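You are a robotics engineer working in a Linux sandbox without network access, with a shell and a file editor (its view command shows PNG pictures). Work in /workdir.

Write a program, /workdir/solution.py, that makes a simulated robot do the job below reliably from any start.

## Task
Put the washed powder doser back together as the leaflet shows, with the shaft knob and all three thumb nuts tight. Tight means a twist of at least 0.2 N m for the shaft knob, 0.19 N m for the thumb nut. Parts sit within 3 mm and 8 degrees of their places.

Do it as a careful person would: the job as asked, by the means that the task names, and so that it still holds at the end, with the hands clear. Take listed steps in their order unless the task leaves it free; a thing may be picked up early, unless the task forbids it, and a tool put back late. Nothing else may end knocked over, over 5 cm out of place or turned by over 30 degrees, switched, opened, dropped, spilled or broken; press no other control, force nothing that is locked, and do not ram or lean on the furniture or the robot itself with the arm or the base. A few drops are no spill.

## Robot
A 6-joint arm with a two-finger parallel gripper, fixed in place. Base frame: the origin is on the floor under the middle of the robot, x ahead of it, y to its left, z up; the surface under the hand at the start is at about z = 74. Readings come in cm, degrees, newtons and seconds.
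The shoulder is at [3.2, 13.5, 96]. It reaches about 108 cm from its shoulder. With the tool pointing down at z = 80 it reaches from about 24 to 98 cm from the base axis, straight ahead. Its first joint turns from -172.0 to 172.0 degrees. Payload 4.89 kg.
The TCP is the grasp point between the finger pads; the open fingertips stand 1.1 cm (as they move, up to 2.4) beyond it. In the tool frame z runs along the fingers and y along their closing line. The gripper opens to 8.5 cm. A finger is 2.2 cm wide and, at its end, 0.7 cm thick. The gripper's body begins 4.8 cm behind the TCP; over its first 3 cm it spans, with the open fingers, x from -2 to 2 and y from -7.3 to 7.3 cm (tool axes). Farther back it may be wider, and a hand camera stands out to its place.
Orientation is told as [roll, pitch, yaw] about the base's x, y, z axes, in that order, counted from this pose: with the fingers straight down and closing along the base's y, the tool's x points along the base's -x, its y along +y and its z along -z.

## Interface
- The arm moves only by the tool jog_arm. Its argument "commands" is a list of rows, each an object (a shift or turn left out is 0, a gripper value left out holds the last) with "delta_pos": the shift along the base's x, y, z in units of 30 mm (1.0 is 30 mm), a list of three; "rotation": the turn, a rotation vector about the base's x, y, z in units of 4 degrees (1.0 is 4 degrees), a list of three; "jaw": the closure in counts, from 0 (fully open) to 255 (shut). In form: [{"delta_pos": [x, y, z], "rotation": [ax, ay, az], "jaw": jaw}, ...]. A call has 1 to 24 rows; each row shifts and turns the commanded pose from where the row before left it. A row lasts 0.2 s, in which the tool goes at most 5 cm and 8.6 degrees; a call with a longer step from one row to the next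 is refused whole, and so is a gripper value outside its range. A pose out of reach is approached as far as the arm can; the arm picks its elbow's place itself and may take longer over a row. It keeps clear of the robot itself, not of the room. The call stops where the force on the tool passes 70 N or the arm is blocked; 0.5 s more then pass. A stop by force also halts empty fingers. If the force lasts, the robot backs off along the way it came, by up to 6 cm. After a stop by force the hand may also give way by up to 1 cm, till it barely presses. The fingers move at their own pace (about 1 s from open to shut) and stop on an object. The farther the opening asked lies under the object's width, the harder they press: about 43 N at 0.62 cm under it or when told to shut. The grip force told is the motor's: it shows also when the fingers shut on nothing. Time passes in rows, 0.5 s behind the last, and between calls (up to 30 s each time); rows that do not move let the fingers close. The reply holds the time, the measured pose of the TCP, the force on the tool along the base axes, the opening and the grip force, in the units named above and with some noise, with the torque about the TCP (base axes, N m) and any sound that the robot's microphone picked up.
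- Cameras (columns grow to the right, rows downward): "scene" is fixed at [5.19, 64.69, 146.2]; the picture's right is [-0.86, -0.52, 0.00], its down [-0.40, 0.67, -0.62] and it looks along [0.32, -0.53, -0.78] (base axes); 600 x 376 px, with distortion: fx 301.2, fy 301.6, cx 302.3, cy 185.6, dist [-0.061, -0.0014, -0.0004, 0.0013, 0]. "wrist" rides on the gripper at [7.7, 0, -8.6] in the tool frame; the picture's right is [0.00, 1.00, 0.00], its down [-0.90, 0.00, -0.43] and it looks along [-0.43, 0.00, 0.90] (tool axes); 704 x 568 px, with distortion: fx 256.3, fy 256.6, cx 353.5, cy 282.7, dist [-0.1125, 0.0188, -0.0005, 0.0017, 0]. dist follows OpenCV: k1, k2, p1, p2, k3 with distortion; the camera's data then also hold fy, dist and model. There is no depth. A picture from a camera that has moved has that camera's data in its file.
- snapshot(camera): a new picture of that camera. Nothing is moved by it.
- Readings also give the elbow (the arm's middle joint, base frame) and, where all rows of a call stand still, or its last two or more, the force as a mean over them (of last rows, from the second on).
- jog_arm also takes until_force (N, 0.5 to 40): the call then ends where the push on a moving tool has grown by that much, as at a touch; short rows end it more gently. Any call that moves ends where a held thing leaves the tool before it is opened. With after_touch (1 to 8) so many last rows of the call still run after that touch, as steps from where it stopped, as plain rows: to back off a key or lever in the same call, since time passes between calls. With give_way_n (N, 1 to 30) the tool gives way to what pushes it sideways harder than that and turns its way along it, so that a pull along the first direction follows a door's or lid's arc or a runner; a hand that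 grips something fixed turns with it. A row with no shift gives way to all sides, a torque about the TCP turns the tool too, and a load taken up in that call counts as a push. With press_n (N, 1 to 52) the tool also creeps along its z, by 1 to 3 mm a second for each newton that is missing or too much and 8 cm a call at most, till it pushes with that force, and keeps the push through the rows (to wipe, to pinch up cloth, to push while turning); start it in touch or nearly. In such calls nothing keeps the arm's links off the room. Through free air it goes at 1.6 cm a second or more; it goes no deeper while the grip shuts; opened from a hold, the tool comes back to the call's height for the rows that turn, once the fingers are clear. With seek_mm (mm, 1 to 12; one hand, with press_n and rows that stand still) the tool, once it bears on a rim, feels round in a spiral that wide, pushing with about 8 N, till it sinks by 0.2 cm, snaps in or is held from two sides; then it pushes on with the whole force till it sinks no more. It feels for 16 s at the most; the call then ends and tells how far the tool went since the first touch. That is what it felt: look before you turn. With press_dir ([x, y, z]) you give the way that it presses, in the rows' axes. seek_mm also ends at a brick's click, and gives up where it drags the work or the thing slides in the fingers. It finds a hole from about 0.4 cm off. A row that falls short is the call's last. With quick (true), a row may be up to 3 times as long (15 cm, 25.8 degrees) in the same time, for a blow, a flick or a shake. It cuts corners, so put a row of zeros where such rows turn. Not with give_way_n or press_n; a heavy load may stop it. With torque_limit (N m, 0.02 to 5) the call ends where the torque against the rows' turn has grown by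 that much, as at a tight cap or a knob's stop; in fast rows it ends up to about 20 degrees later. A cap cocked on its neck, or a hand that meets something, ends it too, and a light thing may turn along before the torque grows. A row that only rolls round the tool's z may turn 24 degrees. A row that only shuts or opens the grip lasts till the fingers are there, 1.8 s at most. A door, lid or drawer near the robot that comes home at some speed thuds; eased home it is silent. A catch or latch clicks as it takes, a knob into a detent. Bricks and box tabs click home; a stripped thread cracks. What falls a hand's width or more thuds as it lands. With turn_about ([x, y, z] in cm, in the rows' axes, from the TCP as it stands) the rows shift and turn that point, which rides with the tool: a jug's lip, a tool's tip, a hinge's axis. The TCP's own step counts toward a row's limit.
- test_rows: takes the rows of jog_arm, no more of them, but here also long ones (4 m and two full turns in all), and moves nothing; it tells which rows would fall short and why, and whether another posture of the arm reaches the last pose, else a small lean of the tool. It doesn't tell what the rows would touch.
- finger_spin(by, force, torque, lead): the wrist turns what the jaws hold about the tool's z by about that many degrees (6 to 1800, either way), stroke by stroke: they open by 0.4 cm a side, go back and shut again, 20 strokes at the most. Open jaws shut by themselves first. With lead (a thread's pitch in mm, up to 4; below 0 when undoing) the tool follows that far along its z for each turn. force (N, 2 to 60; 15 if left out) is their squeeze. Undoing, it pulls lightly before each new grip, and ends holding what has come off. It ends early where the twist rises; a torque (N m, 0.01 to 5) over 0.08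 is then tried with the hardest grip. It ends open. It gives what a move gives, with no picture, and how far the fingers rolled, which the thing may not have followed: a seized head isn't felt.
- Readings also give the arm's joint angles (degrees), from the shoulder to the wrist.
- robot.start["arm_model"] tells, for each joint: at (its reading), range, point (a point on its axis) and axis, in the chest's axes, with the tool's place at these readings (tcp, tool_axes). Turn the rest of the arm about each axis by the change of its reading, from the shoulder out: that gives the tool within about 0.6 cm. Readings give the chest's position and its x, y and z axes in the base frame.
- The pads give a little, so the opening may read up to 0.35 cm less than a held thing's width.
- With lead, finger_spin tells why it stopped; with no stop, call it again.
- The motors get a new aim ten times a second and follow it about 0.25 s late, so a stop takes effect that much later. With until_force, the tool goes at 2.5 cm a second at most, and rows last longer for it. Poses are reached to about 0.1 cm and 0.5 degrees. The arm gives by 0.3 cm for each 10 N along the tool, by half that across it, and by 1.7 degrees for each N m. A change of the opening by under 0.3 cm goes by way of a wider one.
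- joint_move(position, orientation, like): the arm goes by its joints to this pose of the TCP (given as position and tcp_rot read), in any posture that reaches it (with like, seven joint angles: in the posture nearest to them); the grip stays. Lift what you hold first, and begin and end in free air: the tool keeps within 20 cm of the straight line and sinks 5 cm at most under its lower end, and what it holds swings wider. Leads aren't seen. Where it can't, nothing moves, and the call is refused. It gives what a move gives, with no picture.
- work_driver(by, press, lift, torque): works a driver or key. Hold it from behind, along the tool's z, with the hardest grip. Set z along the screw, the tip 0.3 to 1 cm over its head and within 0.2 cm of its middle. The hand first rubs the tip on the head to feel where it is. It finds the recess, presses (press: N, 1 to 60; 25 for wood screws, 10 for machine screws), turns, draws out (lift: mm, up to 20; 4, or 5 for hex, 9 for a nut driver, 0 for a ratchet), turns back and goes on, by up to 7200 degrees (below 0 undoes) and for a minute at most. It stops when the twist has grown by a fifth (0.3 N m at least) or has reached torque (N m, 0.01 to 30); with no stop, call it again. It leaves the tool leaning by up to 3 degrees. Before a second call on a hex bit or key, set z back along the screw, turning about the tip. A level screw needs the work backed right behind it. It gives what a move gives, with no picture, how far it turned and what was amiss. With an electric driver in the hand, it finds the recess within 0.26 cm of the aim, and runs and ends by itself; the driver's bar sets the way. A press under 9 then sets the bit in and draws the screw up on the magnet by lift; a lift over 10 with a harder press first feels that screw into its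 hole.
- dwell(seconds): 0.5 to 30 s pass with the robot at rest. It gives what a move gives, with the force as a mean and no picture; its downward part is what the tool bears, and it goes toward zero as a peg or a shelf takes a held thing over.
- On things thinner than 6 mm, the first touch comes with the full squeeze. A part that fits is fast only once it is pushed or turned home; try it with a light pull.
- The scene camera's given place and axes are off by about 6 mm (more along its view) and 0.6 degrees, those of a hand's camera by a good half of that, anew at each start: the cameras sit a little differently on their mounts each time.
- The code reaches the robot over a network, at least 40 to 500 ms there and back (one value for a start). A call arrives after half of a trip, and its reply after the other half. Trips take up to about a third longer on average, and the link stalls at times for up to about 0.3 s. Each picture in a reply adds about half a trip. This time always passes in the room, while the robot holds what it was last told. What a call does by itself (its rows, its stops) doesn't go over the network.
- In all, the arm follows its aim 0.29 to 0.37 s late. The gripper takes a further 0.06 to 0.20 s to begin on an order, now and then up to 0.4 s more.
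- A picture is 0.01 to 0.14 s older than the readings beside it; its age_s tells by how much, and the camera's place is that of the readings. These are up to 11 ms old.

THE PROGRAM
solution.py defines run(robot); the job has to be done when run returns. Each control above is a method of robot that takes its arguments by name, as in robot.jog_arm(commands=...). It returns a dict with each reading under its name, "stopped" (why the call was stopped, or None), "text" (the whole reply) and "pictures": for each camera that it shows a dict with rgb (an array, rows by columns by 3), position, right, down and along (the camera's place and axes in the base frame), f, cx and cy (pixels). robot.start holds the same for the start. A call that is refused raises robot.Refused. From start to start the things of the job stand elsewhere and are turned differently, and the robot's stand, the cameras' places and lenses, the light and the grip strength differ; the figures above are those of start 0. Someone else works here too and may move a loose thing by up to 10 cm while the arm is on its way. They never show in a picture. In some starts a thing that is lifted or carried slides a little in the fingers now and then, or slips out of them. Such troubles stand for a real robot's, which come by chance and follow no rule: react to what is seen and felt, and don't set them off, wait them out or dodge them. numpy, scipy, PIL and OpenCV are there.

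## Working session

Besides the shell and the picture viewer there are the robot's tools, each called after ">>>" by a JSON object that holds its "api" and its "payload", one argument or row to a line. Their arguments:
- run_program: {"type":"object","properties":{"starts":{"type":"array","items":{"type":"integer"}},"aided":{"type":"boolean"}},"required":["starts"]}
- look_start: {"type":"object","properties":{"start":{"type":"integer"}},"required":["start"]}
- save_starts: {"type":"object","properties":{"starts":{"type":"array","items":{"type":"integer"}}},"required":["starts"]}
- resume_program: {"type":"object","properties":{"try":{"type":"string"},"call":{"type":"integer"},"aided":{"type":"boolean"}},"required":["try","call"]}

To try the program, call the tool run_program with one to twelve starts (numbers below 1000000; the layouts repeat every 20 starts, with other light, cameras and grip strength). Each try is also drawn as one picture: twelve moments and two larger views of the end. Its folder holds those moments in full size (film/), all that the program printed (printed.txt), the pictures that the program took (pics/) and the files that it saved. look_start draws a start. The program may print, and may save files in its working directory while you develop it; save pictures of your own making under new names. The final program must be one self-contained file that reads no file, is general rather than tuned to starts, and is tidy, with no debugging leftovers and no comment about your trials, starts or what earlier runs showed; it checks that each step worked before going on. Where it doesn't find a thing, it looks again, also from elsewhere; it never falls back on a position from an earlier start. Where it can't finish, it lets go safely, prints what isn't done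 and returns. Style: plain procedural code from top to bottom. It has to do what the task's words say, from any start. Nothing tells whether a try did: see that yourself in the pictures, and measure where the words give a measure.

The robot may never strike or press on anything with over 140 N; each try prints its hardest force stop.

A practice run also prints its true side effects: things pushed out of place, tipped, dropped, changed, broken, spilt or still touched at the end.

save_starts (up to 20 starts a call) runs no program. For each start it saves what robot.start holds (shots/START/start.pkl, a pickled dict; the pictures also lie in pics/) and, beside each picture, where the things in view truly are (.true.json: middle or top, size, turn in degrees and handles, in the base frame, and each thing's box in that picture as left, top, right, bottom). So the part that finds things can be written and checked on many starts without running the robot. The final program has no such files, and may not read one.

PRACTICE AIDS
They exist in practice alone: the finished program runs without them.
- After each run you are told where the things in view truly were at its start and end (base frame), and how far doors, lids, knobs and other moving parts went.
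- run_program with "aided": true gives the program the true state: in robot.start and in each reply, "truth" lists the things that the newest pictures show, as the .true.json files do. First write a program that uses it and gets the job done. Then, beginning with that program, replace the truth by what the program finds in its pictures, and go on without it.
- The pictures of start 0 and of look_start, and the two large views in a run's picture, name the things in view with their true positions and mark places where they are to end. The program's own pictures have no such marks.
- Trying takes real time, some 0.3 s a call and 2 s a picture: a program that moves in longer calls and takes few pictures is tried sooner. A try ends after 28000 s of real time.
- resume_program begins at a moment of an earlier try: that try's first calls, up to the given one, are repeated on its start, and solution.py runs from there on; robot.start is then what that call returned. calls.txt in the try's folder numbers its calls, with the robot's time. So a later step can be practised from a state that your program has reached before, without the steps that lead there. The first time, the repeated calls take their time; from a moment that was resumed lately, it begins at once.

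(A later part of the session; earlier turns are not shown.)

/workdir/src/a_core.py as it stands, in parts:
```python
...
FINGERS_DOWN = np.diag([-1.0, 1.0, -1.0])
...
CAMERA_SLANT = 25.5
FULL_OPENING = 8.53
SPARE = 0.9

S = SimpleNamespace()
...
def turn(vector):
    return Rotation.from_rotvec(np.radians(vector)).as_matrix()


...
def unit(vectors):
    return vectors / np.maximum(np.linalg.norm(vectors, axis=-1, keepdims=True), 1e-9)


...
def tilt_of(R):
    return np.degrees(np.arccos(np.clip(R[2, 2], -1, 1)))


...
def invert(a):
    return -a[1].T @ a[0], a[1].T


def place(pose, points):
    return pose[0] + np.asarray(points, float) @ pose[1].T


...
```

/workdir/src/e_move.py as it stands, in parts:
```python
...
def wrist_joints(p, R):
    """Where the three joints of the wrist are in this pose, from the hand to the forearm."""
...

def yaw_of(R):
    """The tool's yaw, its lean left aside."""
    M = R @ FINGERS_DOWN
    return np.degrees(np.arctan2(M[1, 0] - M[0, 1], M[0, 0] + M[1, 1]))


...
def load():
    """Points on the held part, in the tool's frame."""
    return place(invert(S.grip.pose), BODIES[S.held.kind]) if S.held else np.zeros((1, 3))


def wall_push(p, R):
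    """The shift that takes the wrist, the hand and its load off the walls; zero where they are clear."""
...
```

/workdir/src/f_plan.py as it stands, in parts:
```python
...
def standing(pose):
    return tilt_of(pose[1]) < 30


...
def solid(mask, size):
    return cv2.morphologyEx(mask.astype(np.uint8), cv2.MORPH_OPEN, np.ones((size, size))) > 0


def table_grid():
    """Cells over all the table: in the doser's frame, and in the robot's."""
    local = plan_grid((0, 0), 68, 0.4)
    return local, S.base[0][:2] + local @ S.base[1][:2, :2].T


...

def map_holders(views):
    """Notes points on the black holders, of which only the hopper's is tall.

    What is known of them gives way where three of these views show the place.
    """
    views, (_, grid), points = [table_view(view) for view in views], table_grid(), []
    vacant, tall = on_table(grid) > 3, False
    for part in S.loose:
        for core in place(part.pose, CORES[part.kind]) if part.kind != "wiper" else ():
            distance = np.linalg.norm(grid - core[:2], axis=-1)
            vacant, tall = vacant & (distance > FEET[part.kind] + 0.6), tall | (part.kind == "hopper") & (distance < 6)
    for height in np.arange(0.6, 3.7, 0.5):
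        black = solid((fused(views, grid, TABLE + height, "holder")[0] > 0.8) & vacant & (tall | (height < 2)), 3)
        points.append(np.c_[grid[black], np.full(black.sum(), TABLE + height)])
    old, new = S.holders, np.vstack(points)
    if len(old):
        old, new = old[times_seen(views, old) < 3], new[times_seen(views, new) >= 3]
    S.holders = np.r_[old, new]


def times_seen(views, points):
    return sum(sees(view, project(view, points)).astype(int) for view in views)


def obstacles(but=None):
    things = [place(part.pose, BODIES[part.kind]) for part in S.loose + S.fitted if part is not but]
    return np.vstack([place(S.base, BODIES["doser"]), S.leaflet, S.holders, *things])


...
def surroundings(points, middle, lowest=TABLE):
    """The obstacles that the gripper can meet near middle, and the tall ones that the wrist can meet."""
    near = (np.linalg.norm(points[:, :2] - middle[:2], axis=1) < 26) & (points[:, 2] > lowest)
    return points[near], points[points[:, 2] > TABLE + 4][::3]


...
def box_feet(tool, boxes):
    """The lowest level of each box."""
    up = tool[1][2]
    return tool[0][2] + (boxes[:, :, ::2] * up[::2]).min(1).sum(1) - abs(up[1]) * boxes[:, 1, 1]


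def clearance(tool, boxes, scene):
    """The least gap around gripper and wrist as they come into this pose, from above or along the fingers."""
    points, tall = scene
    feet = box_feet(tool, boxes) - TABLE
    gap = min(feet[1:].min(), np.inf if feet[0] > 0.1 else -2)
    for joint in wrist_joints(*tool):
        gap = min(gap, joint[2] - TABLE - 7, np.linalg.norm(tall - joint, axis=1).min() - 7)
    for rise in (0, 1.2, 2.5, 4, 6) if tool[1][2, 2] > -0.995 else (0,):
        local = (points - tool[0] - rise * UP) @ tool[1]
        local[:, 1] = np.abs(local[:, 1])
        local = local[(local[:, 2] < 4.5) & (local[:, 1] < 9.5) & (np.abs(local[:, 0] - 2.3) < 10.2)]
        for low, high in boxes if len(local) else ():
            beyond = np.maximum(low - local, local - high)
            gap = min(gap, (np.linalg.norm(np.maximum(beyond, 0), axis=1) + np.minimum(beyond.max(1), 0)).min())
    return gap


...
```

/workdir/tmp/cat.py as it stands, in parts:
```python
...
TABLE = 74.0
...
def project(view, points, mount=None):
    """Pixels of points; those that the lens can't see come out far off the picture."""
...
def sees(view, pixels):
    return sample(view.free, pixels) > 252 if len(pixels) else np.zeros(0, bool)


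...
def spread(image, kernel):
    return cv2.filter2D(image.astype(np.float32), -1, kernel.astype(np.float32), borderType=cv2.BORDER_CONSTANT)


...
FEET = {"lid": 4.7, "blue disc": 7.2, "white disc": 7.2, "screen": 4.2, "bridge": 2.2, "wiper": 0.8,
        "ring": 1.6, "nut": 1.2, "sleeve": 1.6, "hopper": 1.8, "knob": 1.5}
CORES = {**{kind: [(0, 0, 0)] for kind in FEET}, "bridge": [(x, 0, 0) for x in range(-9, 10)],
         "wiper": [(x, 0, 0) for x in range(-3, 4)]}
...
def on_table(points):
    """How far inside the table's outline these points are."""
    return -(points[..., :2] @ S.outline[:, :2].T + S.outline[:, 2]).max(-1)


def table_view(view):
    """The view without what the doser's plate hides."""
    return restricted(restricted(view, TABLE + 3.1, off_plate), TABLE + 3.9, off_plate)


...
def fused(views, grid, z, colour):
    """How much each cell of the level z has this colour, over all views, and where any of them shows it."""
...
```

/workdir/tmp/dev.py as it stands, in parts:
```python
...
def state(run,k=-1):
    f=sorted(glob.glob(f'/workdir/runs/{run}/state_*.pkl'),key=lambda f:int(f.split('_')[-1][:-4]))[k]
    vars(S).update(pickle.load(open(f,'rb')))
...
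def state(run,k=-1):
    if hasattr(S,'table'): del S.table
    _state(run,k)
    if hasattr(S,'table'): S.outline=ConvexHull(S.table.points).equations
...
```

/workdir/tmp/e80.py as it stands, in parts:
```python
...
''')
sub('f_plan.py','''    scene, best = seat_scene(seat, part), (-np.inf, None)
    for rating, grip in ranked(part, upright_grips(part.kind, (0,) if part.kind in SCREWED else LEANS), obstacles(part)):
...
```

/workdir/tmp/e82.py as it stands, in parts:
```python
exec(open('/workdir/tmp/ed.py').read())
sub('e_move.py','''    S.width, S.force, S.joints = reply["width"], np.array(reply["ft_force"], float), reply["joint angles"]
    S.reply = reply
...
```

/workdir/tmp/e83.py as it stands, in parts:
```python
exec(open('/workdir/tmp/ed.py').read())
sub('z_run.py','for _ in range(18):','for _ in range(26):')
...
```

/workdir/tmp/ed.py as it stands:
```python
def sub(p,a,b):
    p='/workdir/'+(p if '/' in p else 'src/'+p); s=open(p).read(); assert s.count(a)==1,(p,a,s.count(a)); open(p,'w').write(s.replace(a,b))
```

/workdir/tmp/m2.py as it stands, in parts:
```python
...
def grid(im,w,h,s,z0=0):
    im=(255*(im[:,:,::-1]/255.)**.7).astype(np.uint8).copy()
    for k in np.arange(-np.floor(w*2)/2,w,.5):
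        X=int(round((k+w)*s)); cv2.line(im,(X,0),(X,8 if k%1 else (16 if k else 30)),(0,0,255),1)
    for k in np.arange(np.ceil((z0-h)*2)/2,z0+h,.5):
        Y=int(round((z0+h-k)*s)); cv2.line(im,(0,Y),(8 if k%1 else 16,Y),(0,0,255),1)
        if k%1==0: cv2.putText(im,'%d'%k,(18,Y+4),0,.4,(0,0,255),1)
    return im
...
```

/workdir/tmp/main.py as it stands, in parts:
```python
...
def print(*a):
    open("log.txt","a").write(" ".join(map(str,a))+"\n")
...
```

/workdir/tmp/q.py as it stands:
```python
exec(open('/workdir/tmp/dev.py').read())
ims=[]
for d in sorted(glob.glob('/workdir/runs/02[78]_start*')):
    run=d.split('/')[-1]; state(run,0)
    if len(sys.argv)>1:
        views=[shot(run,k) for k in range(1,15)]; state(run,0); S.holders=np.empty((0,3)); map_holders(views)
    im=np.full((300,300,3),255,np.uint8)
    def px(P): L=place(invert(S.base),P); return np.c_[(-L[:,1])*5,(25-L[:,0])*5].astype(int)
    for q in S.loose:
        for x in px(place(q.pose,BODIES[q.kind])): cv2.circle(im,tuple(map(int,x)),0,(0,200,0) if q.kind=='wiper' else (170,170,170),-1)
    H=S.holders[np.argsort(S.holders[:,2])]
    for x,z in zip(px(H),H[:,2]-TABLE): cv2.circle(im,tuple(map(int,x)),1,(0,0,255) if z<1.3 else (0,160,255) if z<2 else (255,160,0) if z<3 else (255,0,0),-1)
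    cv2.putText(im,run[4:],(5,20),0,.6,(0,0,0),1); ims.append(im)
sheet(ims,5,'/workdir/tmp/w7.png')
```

View /workdir/tmp/w7.png

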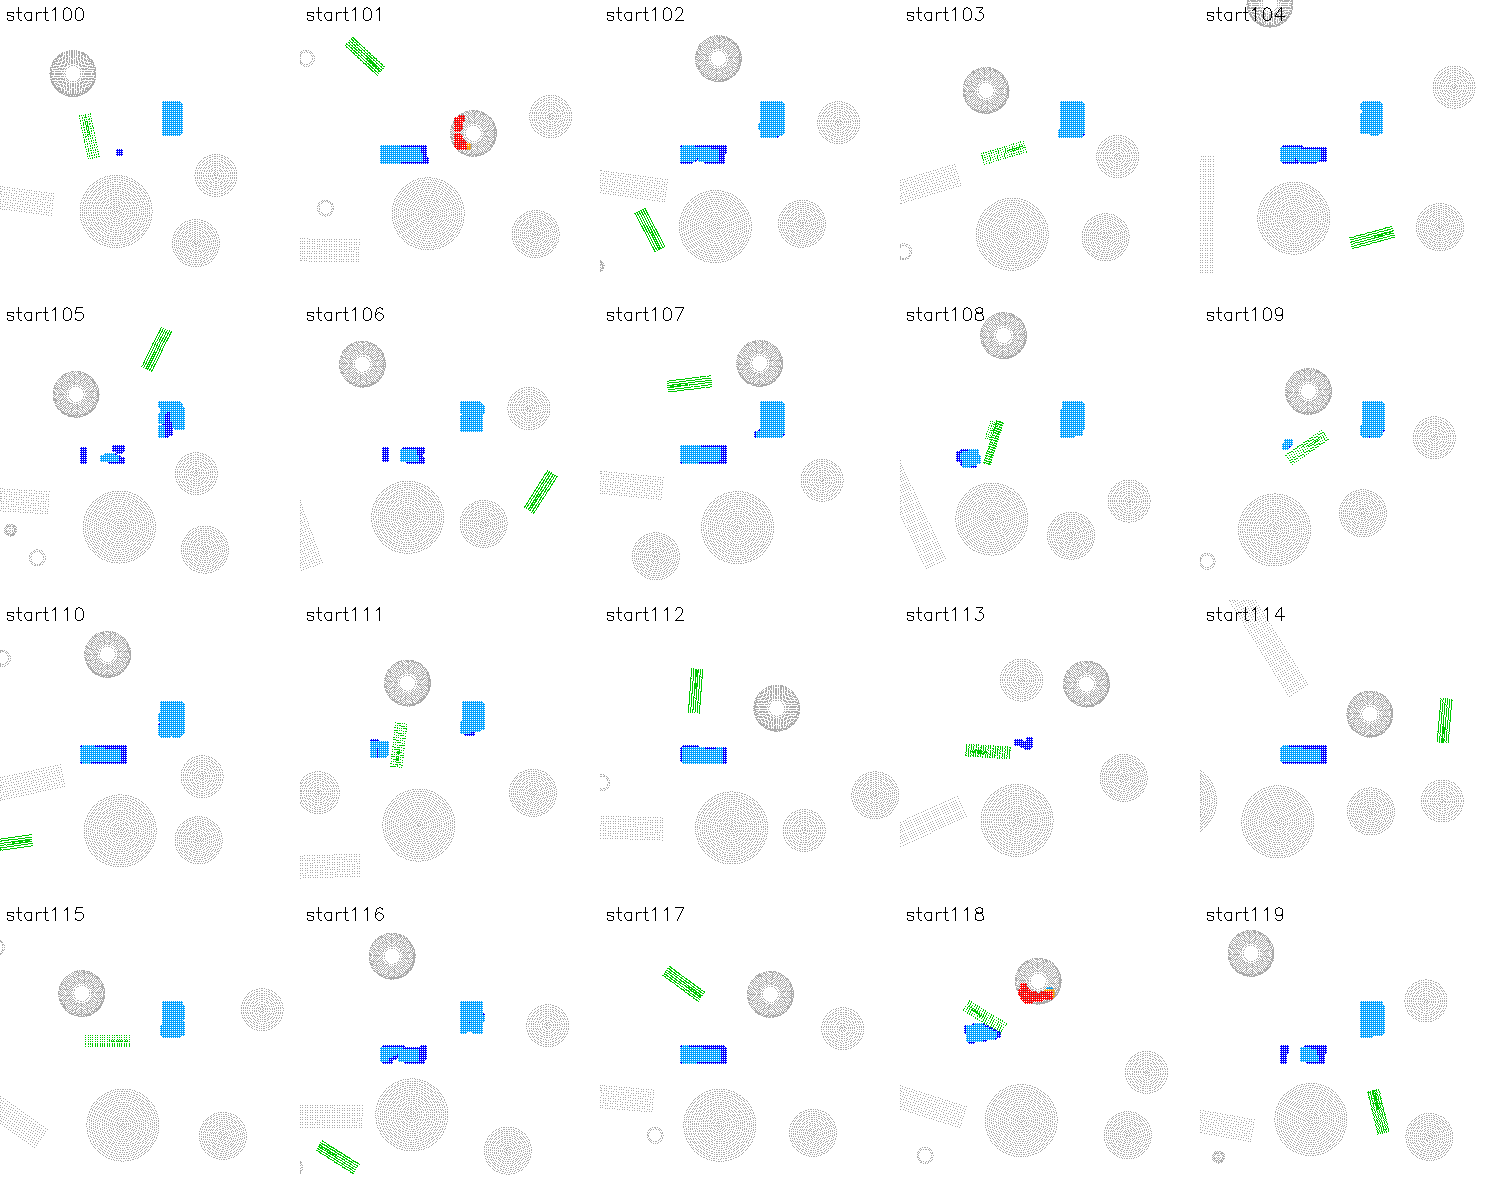

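```bash
cd /workdir && grep -n "surroundings(" src/*.py && python3 - <<'E'
exec(open('tmp/ed.py').read())
sub('f_plan.py','''    """Notes points on the black holders, of which only the hopper's is tall.
''','''    """Notes points on the black holders, of which only the hopper's is broad and tall.
''')
sub('f_plan.py','''    vacant, tall = on_table(grid) > 3, False
''','''    broad = solid(fused(views, grid, TABLE + 3.1, "holder")[0] > 0.7, 11)
    vacant, tall = on_table(grid) > 3, spread(broad, np.ones((11, 11))) > 0.5
''')
sub('f_plan.py','''        black = solid((fused(views, grid, TABLE + height, "holder")[0] > 0.8) & vacant & (tall | (height < 2)), 3)
''','''        dark = broad | (fused(views, grid, TABLE + height, "holder")[0] > 0.8)
        black = solid(dark & vacant & (tall | (height < 2)), 3)
''')
E
sed -i "s/runs\/02\[78\]_start/runs\/02[89]_start/" tmp/q.py && python3 tmp/q.py new
```

```text
src/f_plan.py:141:    points = surroundings(obstacles(but), middle, middle[2] + 1)[0]
src/f_plan.py:145:def surroundings(points, middle, lowest=TABLE):
src/f_plan.py:244:    scene, options, best = surroundings(points, part.pose[0], TABLE + 0.1), [], -np.inf
src/f_plan.py:255:    return surroundings(obstacles(but), seat[0], seat[0][2] - 1.5)
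src/f_plan.py:282:    body, (points, _) = place(part.pose, BODIES[part.kind]), surroundings(obstacles(part), part.pose[0])
src/g_turn.py:126:        scene = surroundings(points, spot)
src/h_hand.py:18:               and clearance(pose, boxes, surroundings(points, pose[0])) > 1.2 for pose in way)
src/h_hand.py:44:    while clearance(pose, gripper_boxes(0, S.width), surroundings(points, pose[0])) < 1.5:
```

View /workdir/tmp/w7.png

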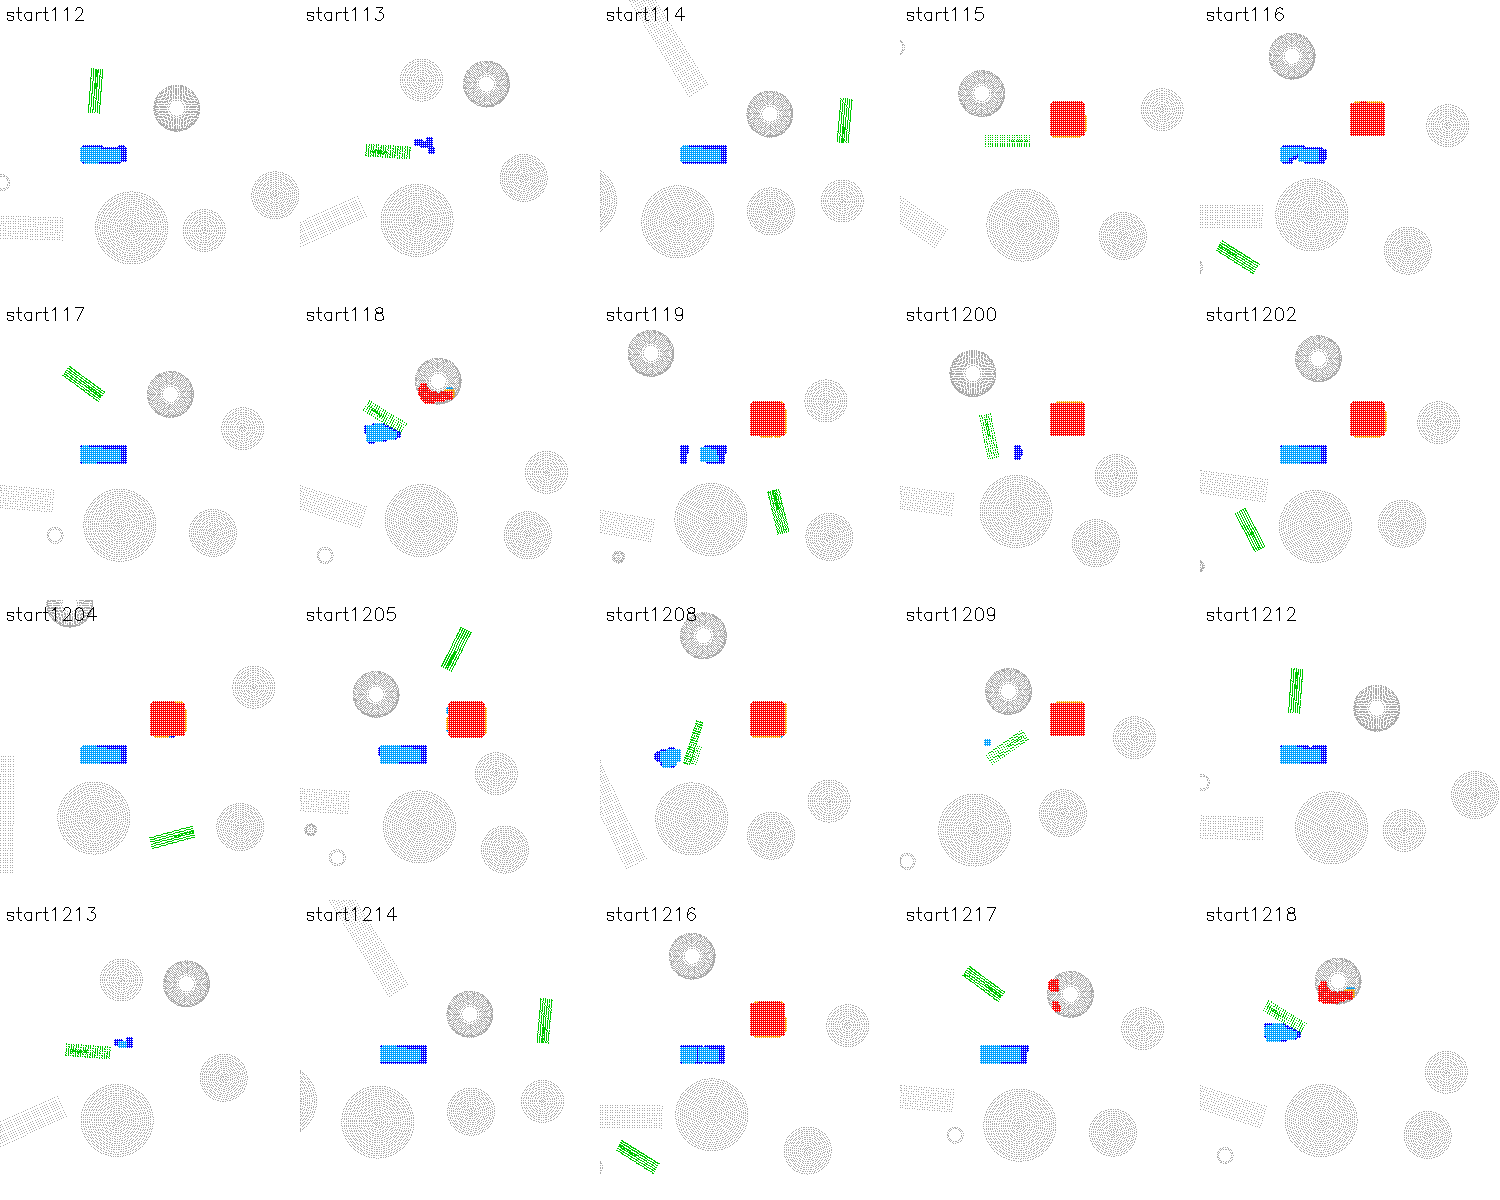

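```bash
cd /workdir && python3 - <<'E'
exec(open('tmp/ed.py').read())
s=open('src/f_plan.py').read()
a=s.index('def map_holders'); b=s.index('def obstacles')
s=s[:a]+'''def map_holders(views):
    """Notes points on the black holders, of which only the hopper's is broad and tall; the hopper in it hides it.

    What is known of them gives way where three of these views show the place from near by.
    """
    views, (_, grid), points = [table_view(view) for view in views], table_grid(), []
    vacant, tall = on_table(grid) > 3, solid(fused(views, grid, TABLE + 3.1, "holder")[0] > 0.7, 11)
    for part in S.loose:
        in_holder = part.kind == "hopper" and standing(part.pose) and part.pose[0][2] > TABLE + 0.3
        for core in place(part.pose, CORES[part.kind]) if part.kind != "wiper" else ():
            distance = np.linalg.norm(grid - core[:2], axis=-1)
            vacant, tall = vacant & (distance > FEET[part.kind] + 0.6), tall | in_holder & (distance < 4.6)
    for height in np.arange(0.6, 3.7, 0.5):
        low = height < 2 and fused(views, grid, TABLE + height, "holder")[0] > 0.8
        black = solid((tall | low) & vacant, 3)
        points.append(np.c_[grid[black], np.full(black.sum(), TABLE + height)])
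    old, new = S.holders, np.vstack(points)
    if len(old):
        old, new = old[times_seen(views, old) < 3], new[times_seen(views, new) >= 3]
    S.holders = np.r_[old, new]


def times_seen(views, points):
    return sum(sees(view, project(view, points)) & (np.linalg.norm(points - view.origin, axis=1) < 48)
               for view in views)


'''+s[b:]
open('src/f_plan.py','w').write(s)
sub('f_plan.py','''    """The obstacles that the gripper can meet near middle, and the tall ones that the wrist can meet."""''','''    """The obstacles that the gripper can meet near middle, and a search tree of all that the arm can meet."""''')
sub('f_plan.py','''points[near], points[points[:, 2] > TABLE + 4][::3]''','''points[near], cKDTree(points[::3], balanced_tree=False)''')
sub('f_plan.py','''    """The least gap around gripper and wrist as they come into this pose, from above or along the fingers."""
    points, tall = scene
    feet = box_feet(tool, boxes) - TABLE
    gap = min(feet[1:].min(), np.inf if feet[0] > 0.1 else -2)
    for joint in wrist_joints(*tool):
        gap = min(gap, joint[2] - TABLE - 7, np.linalg.norm(tall - joint, axis=1).min() - 7)
''','''    """The least gap around gripper and arm as they come into this pose, from above or along the fingers."""
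    points, everything = scene
    feet, arm = box_feet(tool, boxes) - TABLE, arm_line(*tool)
    gap = min(feet[1:].min(), np.inf if feet[0] > 0.1 else -2,
              arm[:, 2].min() - TABLE - 7, everything.query(arm, distance_upper_bound=12)[0].min() - 7.5)
''')
sub('e_move.py','''def yaw_of(R):
''','''def arm_line(p, R):
    """Points along the middle of the arm in this pose, from the wrist over the elbow to the upper arm."""
    wrist, middle, end = wrist_joints(p, R)
    span, across = np.linalg.norm(end - S.pivot), middle - end
    rise = np.degrees(np.arccos(min(1, (UPPER_ARM ** 2 + span ** 2 - FOREARM ** 2) / (2 * UPPER_ARM * span))))
    elbow = S.pivot + UPPER_ARM * turn(-rise * unit(across)) @ unit(end - S.pivot)
    return np.vstack([wrist, middle, end + across / 2, np.linspace(end, elbow, 6),
                      np.linspace(elbow, S.pivot, 5)[:3] + across])


def yaw_of(R):
''')
sub('a_core.py','''FULL_OPENING = 8.53
''','''UPPER_ARM, FOREARM = 42.5, 39.2
FULL_OPENING = 8.53
''')
E
python3 tmp/q.py new; cat > tmp/armscan.py <<'E'
exec(open('/workdir/tmp/dev.py').read())
import re
def parse(line):
    m=re.search(r'position: (\[.*?\]) \| tcp_rot: (\[.*?\])',line)
    if not m: return None
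    p=np.array(eval(m[1])); R=Rotation.from_euler('xyz',eval(m[2]),degrees=True).as_matrix()@FINGERS_DOWN
    return p,R,np.array(eval(re.search(r'elbow: (\[.*?\])',line)[1]))
for d in sorted(glob.glob('/workdir/runs/'+sys.argv[1]+'_start*')):
    run=d.split('/')[-1]; state(run,0); marks={int(f.split('_')[-1][:-4]):f for f in glob.glob(d+'/state_*.pkl')}
    T=cKDTree(obstacles()); worst=(99,); err=0; wall=0
    for line in open(d+'/trace.txt'):
        c=int(line.split()[0]); q=parse(line)
        if q:
            S.held=None; A=arm_line(*q[:2]); err=max(err,np.linalg.norm(A[8]-q[2])); dist,i=T.query(A); k=dist.argmin(); wall=max(wall,np.linalg.norm(wall_push(*q[:2])))
            if dist[k]<worst[0]: worst=(round(dist[k],1),'call',c,'pt',int(k),place(invert(S.base),T.data[i[k]]).round(0),'lean',round(tilt_of(q[1]@FINGERS_DOWN)))
        if c in marks: vars(S).update(pickle.load(open(marks[c],'rb'))); T=cKDTree(obstacles())
    print(run,'elbow err',round(err,1),'wall',round(wall,1),*worst)
E
python3 tmp/armscan.py '02[789]'
```

```text
027_start100 elbow err 1.1 wall 0 15.3 call 371 pt 3 [-4. 11. 13.] lean 0
027_start101 elbow err 1.1 wall 0 13.2 call 253 pt 0 [26.  3. 24.] lean 14
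027_start102 elbow err 1.1 wall 0 13.4 call 61 pt 3 [-4. 10. 13.] lean 40
027_start103 elbow err 1.1 wall 0 13.9 call 308 pt 3 [ 5. 10. 13.] lean 0
027_start104 elbow err 1.2 wall 0 13.3 call 73 pt 0 [28.  8. 24.] lean 12
027_start105 elbow err 1.1 wall 0 14.4 call 204 pt 3 [ 4. 10. 13.] lean 12
027_start106 elbow err 1.2 wall 0 16.0 call 39 pt 2 [-4. 10. 13.] lean 8
027_start107 elbow err 1.1 wall 0 16.1 call 283 pt 0 [ 11. -28.  11.] lean 13
027_start108 elbow err 1.1 wall 0 6.9 call 260 pt 0 [ 5. 10. 13.] lean 46
027_start109 elbow err 1.2 wall 0 13.9 call 334 pt 3 [-3.  9. 13.] lean 0
027_start110 elbow err 1.2 wall 0 13.7 call 59 pt 3 [ 5. 10. 13.] lean 0
027_start111 elbow err 1.1 wall 0 15.7 call 589 pt 0 [ 0. -1. 21.] lean 0
028_start112 elbow err 1.0 wall 0 12.8 call 215 pt 4 [-4. 10. 13.] lean 36
028_start113 elbow err 1.3 wall 0 14.2 call 484 pt 3 [-4. 11. 13.] lean 8
028_start114 elbow err 1.0 wall 0 13.7 call 357 pt 1 [  5. -10.  13.] lean 0
028_start115 elbow err 1.1 wall 0 14.7 call 207 pt 0 [24. 41. 15.] lean 55
028_start116 elbow err 1.2 wall 0 14.7 call 287 pt 2 [-4. 10. 13.] lean 0
028_start117 elbow err 1.2 wall 0 6.5 call 279 pt 3 [-8. 10.  4.] lean 55
028_start118 elbow err 1.1 wall 0 14.0 call 60 pt 3 [-4. 10. 13.] lean 12
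028_start119 elbow err 1.1 wall 0 13.4 call 74 pt 0 [25. 11. 26.] lean 0
029_start1200 elbow err 1.2 wall 0 15.2 call 382 pt 3 [-4. 11. 13.] lean 0
029_start1202 elbow err 1.2 wall 0 9.6 call 258 pt 3 [-4. 10. 13.] lean 54
029_start1204 elbow err 1.2 wall 0 13.8 call 406 pt 2 [-3. 10. 13.] lean 0
029_start1205 elbow err 1.1 wall 0 14.5 call 169 pt 3 [ 4. 10. 13.] lean 12
029_start1208 elbow err 1.1 wall 0 10.7 call 280 pt 0 [ 14. -24.  11.] lean 39
029_start1209 elbow err 1.2 wall 0 13.8 call 348 pt 3 [-3.  9. 13.] lean 0
029_start1212 elbow err 1.1 wall 0 12.9 call 210 pt 4 [-4. 10. 13.] lean 36
029_start1213 elbow err 1.1 wall 0 14.2 call 411 pt 3 [-4. 11. 13.] lean 8
029_start1214 elbow err 1.2 wall 0 13.7 call 371 pt 1 [  5. -10.  13.] lean 0
029_start1216 elbow err 1.2 wall 0 14.7 call 333 pt 2 [-4. 10. 13.] lean 0
029_start1217 elbow err 1.2 wall 0 15.8 call 129 pt 3 [ 5. 10. 13.] lean 12
029_start1218 elbow err 1.1 wall 0 13.9 call 57 pt 3 [-4. 10. 13.] lean 12
```

View /workdir/tmp/w7.png

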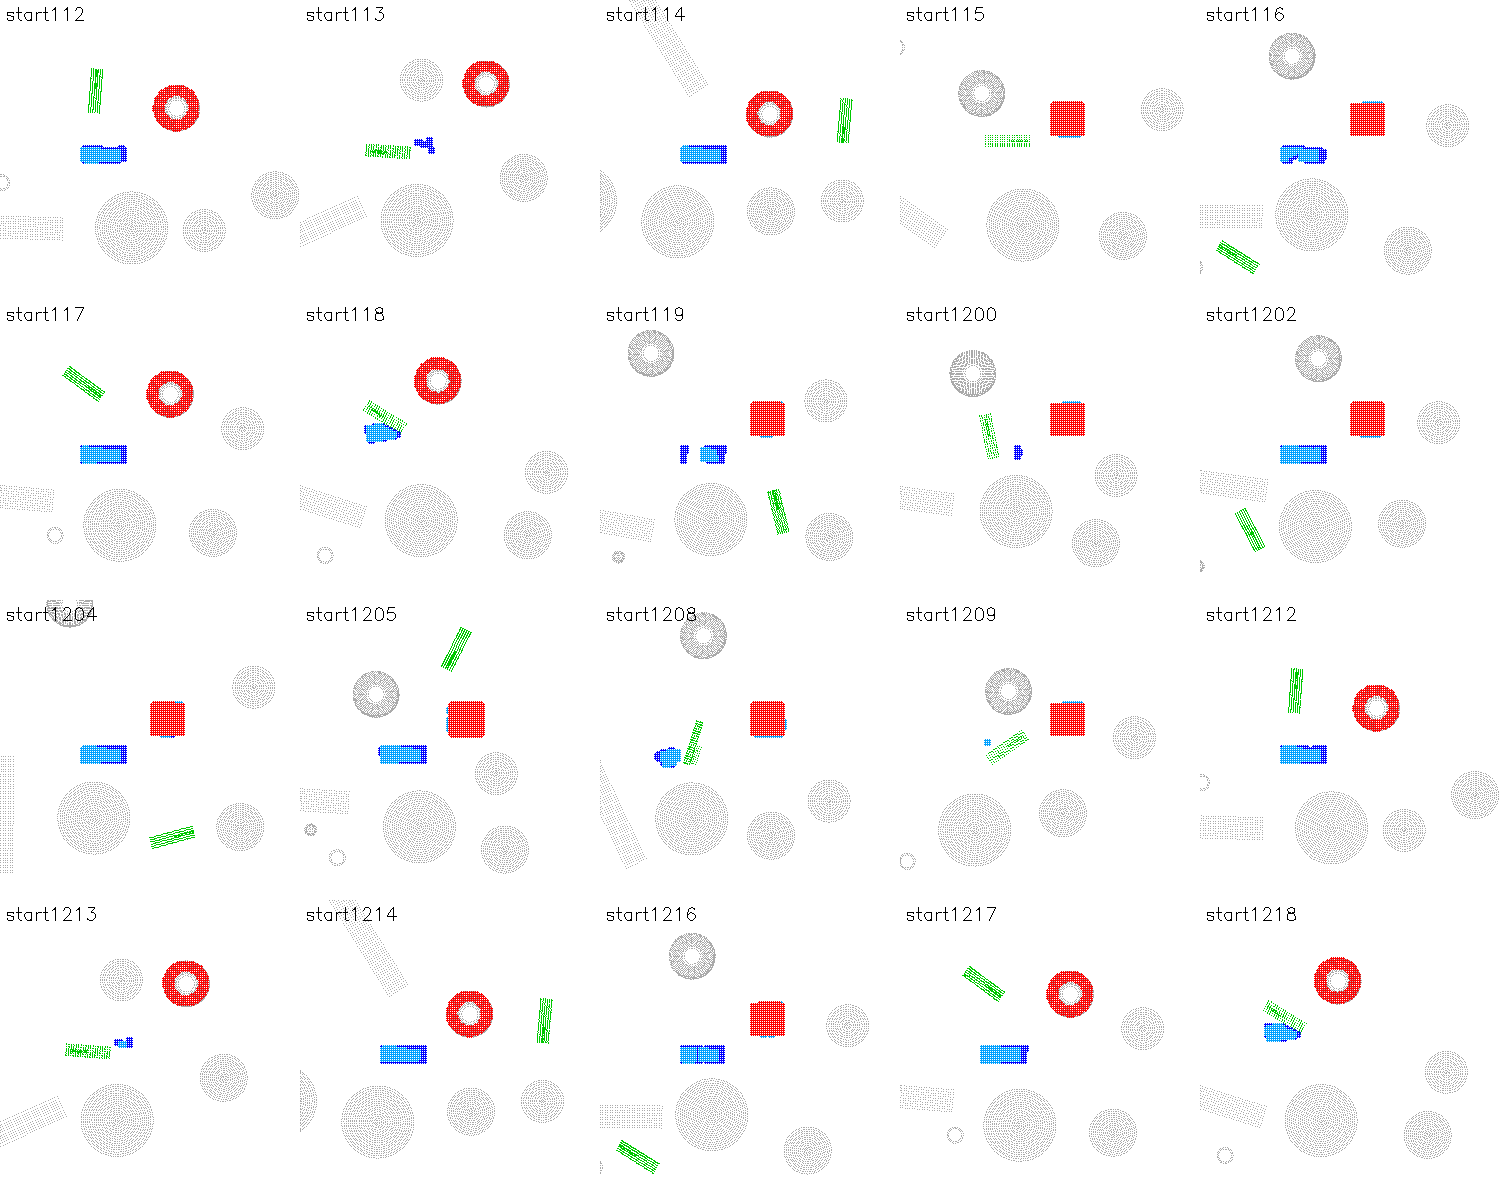

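```bash
cd /workdir && ./build.sh && wc -l solution.py && python3 -c "import ast;ast.parse(open('solution.py').read())" && ls runs | tail -5 && cat build.sh
```

```text
2177 solution.py
031_start2010
031_start2011
032_start0
032_start4
032_start8
#!/bin/bash
# usage: build.sh [extra.py] | build.sh final
cd /workdir
if [ "$1" = final ]; then cat src/*.py | grep -v '#DBG$' > solution.py
else cat src/*.py tmp/dbg.py $1 > solution.py
fi
python3 -m py_compile solution.py
```

```bash
cd /workdir && diff -ru old/src_9 src | head -330
```

```text
diff -ru old/src_9/a_core.py src/a_core.py
--- old/src_9/a_core.py	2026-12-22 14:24:16.251798708 +0000
+++ src/a_core.py	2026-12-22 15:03:49.169934670 +0000
@@ -16,6 +16,7 @@
 FINGERS_DOWN = np.diag([-1.0, 1.0, -1.0])
 CAMERA_IN_TOOL = np.array([7.68, 0.0, -8.58])
 CAMERA_SLANT = 25.5
+UPPER_ARM, FOREARM = 42.5, 39.2
 FULL_OPENING = 8.53
 SPARE = 0.9
 
diff -ru old/src_9/e_move.py src/e_move.py
--- old/src_9/e_move.py	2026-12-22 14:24:16.252035368 +0000
+++ src/e_move.py	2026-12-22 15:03:49.169775740 +0000
@@ -57,6 +57,16 @@
     return np.array([wrist, middle, middle - 13.3 * across])
 
 
+def arm_line(p, R):
+    """Points along the middle of the arm in this pose, from the wrist over the elbow to the upper arm."""
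+    wrist, middle, end = wrist_joints(p, R)
+    span, across = np.linalg.norm(end - S.pivot), middle - end
+    rise = np.degrees(np.arccos(min(1, (UPPER_ARM ** 2 + span ** 2 - FOREARM ** 2) / (2 * UPPER_ARM * span))))
+    elbow = S.pivot + UPPER_ARM * turn(-rise * unit(across)) @ unit(end - S.pivot)
+    return np.vstack([wrist, middle, end + across / 2, np.linspace(end, elbow, 6),
+                      np.linspace(elbow, S.pivot, 5)[:3] + across])
+
+
 def yaw_of(R):
     """The tool's yaw, its lean left aside."""
     M = R @ FINGERS_DOWN
@@ -85,12 +95,26 @@
     return np.linalg.norm(offset) - 18 + min(0, offset[2])
 
 
+def load():
+    """Points on the held part, in the tool's frame."""
+    return place(invert(S.grip.pose), BODIES[S.held.kind]) if S.held else np.zeros((1, 3))
+
+
+def wall_push(p, R):
+    """The shift that takes the wrist, the hand and its load off the walls; zero where they are clear."""
+    links, camera = box_corners((-2, 2), (-7.3, 7.3), (-8, -4)), box_corners((-5.6, 10.2), (-2, 2), (-14, -8))
+    joints, hand, push = wrist_joints(p, R), place((p, R), np.r_[links, camera, load()]), 0 * UP
+    for way, limit in S.walls:
+        push += way * min(0, limit - (joints @ way).max() - 7.5, limit - (hand @ way).max() - 1)
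+    return push
+
+
 def reachable(p, R):
     return leeway(p, R) > 1 and stretch(p, R) < 81 and abs(twist(p, R)) < 166 and swing(p, R) > -104
 
 
 def pulled_in(pose):
-    """The pose, shifted till it is in reach and the arm is clear of its own column and of the pole."""
+    """The pose, shifted till it is in reach and the arm is clear of its own column, the pole and the walls."""
     p, R = pose
     while leeway(p, R) < 0:
         p = p + 0.3 * unit((p - S.pivot) * [1, 1, 0])
@@ -98,7 +122,7 @@
         p = S.pivot + about_z(0.5) @ (p - S.pivot)
     while stretch(p, R) > 81 and apart(p, S.pivot) > 40:
         p = p + 0.3 * unit((S.pivot - p) * [1, 1, 0])
-    return p, R
+    return p + wall_push(p, R), R
 
 
 def above(pose, height):
diff -ru old/src_9/f_plan.py src/f_plan.py
--- old/src_9/f_plan.py	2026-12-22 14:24:16.252238508 +0000
+++ src/f_plan.py	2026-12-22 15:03:49.169402540 +0000
@@ -35,6 +35,9 @@
 HEIGHTS = {kind: body[:, 2].max() for kind, body in BODIES.items()}
 EITHER_WAY_UP = ("sleeve", "ring", "bridge")
 
+# The free room beyond the table's sides, which are told in the doser's frame: a wall stands right behind it.
+ROOM_BEYOND_TABLE = (((1, 0, 0), 1), ((0, 1, 0), 15), ((0, -1, 0), 22))
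+
 # The ways in which a part can lie on the table, as turns from upright; the first is its usual one.
 LIES = {**{kind: [(0, 0, 0), (0, 14, 0)] for kind in BODIES},
         **{kind: [(0, 0, 0), (0, 90, 0)] for kind in ("sleeve", "ring")},
@@ -88,10 +91,14 @@
 
 
 def map_table(views):
-    """Notes the table's outline, and points on the leaflet behind the doser."""
+    """Notes the table's outline, the room around it, and points on the leaflet behind the doser."""
     local, grid = table_grid()
     table, seen = fused([table_view(view) for view in views], grid, TABLE, "table")
-    S.outline = ConvexHull(grid[solid(table > 0.7, 12)]).equations
+    top = grid[solid(table > 0.7, 12)]
+    S.outline = ConvexHull(top).equations
+    for side, room in ROOM_BEYOND_TABLE:
+        way = S.base[1] @ side
+        S.walls.append((way, (top @ way[:2]).max() + room))
     leaflet = solid((cv2.medianBlur(table, 5) < 0.4) & seen & (local[..., 0] > 9), 24)
     for strip, line in zip(leaflet[::3], local[::3]):
         if strip.any() and abs(line[0, 1]) < 62:
@@ -101,18 +108,20 @@
 
 
 def map_holders(views):
-    """Notes points on the black holders, of which only the hopper's is tall.
+    """Notes points on the black holders, of which only the hopper's is broad and tall; the hopper in it hides it.
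 
-    What is known of them gives way where three of these views show the place.
+    What is known of them gives way where three of these views show the place from near by.
     """
     views, (_, grid), points = [table_view(view) for view in views], table_grid(), []
-    vacant, tall = on_table(grid) > 3, False
+    vacant, tall = on_table(grid) > 3, solid(fused(views, grid, TABLE + 3.1, "holder")[0] > 0.7, 11)
     for part in S.loose:
+        in_holder = part.kind == "hopper" and standing(part.pose) and part.pose[0][2] > TABLE + 0.3
         for core in place(part.pose, CORES[part.kind]) if part.kind != "wiper" else ():
             distance = np.linalg.norm(grid - core[:2], axis=-1)
-            vacant, tall = vacant & (distance > FEET[part.kind] + 0.6), tall | (part.kind == "hopper") & (distance < 6)
+            vacant, tall = vacant & (distance > FEET[part.kind] + 0.6), tall | in_holder & (distance < 4.6)
     for height in np.arange(0.6, 3.7, 0.5):
-        black = solid((fused(views, grid, TABLE + height, "holder")[0] > 0.8) & vacant & (tall | (height < 2)), 3)
+        low = height < 2 and fused(views, grid, TABLE + height, "holder")[0] > 0.8
+        black = solid((tall | low) & vacant, 3)
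         points.append(np.c_[grid[black], np.full(black.sum(), TABLE + height)])
     old, new = S.holders, np.vstack(points)
     if len(old):
@@ -121,7 +130,8 @@
 
 
 def times_seen(views, points):
-    return sum(sees(view, project(view, points)).astype(int) for view in views)
+    return sum(sees(view, project(view, points)) & (np.linalg.norm(points - view.origin, axis=1) < 48)
+               for view in views)
 
 
 def obstacles(but=None):
@@ -136,9 +146,9 @@
 
 
 def surroundings(points, middle, lowest=TABLE):
-    """The obstacles that the gripper can meet near middle, and the tall ones that the wrist can meet."""
+    """The obstacles that the gripper can meet near middle, and a search tree of all that the arm can meet."""
     near = (np.linalg.norm(points[:, :2] - middle[:2], axis=1) < 26) & (points[:, 2] > lowest)
-    return points[near], points[points[:, 2] > TABLE + 4][::3]
+    return points[near], cKDTree(points[::3], balanced_tree=False)
 
 
 def gripper_boxes(width, opening):
@@ -162,12 +172,11 @@
 
 
 def clearance(tool, boxes, scene):
-    """The least gap around gripper and wrist as they come into this pose, from above or along the fingers."""
-    points, tall = scene
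-    feet = box_feet(tool, boxes) - TABLE
-    gap = min(feet[1:].min(), np.inf if feet[0] > 0.1 else -2)
-    for joint in wrist_joints(*tool):
-        gap = min(gap, joint[2] - TABLE - 7, np.linalg.norm(tall - joint, axis=1).min() - 7)
+    """The least gap around gripper and arm as they come into this pose, from above or along the fingers."""
+    points, everything = scene
+    feet, arm = box_feet(tool, boxes) - TABLE, arm_line(*tool)
+    gap = min(feet[1:].min(), np.inf if feet[0] > 0.1 else -2,
+              arm[:, 2].min() - TABLE - 7, everything.query(arm, distance_upper_bound=12)[0].min() - 7.5)
     for rise in (0, 1.2, 2.5, 4, 6) if tool[1][2, 2] > -0.995 else (0,):
         local = (points - tool[0] - rise * UP) @ tool[1]
         local[:, 1] = np.abs(local[:, 1])
@@ -182,6 +191,8 @@
     """How well the gripper fits into this pose, opened by spare: up to enough, and below 0 where it touches."""
     if not (reachable(*tool) and reachable(*above(tool, headroom))):
         return -np.inf
+    if wall_push(*tool).any() or wall_push(*backed(tool, 8)).any():
+        return -np.inf
     gap = clearance(tool, gripper_boxes(grip.width, grip.width + spare), scene)
     return min(gap, enough) + 3 * min(gap - 0.1, 0)
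 
diff -ru old/src_9/h_hand.py src/h_hand.py
--- old/src_9/h_hand.py	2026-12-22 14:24:16.252316359 +0000
+++ src/h_hand.py	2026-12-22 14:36:36.943913572 +0000
@@ -2,10 +2,7 @@
 
 def hang(R):
     """How far the gripper or what it holds reaches under the TCP."""
-    depth = -box_feet((0 * UP, R), gripper_boxes(0, S.width)).min()
-    if S.held is None:
-        return depth
-    return max(depth, -(place(invert(S.grip.pose), BODIES[S.held.kind]) @ R[2]).min())
+    return -min(box_feet((0 * UP, R), gripper_boxes(0, S.width)).min(), (load() @ R[2]).min())
 
 
 def go(*poses, step=4.0):
@@ -16,9 +13,8 @@
 
 def is_clear(way, points):
     """Whether the gripper and what it holds keep their distance from these points in all poses of the way."""
-    boxes, beside = gripper_boxes(0, S.width), cKDTree(points)
-    load = place(invert(S.grip.pose), BODIES[S.held.kind][::3]) if S.held else np.zeros((1, 3))
-    return all(beside.query(place(pose, load), distance_upper_bound=2)[0].min() > 1.7
+    boxes, beside, carried = gripper_boxes(0, S.width), cKDTree(points), load()[::3]
+    return all(beside.query(place(pose, carried), distance_upper_bound=2)[0].min() > 1.7
                and clearance(pose, boxes, surroundings(points, pose[0])) > 1.2 for pose in way)
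 
 
diff -ru old/src_9/z_run.py src/z_run.py
--- old/src_9/z_run.py	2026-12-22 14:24:16.252301769 +0000
+++ src/z_run.py	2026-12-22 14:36:36.944129752 +0000
@@ -160,7 +160,7 @@
 
 def run(robot):
     S.robot, S.mount, S.calibrated, S.focus, S.tours = robot, np.zeros(6), False, None, 0
-    S.loose, S.fitted, S.phantoms, S.held = [], [], [], None
+    S.loose, S.fitted, S.phantoms, S.walls, S.held = [], [], [], [], None
     S.leaflet, S.holders = np.empty((0, 3)), np.empty((0, 3))
     S.pivot = np.add(robot.start["arm_model"]["point"][0], robot.start["chest position"])
     note(robot.start)
```

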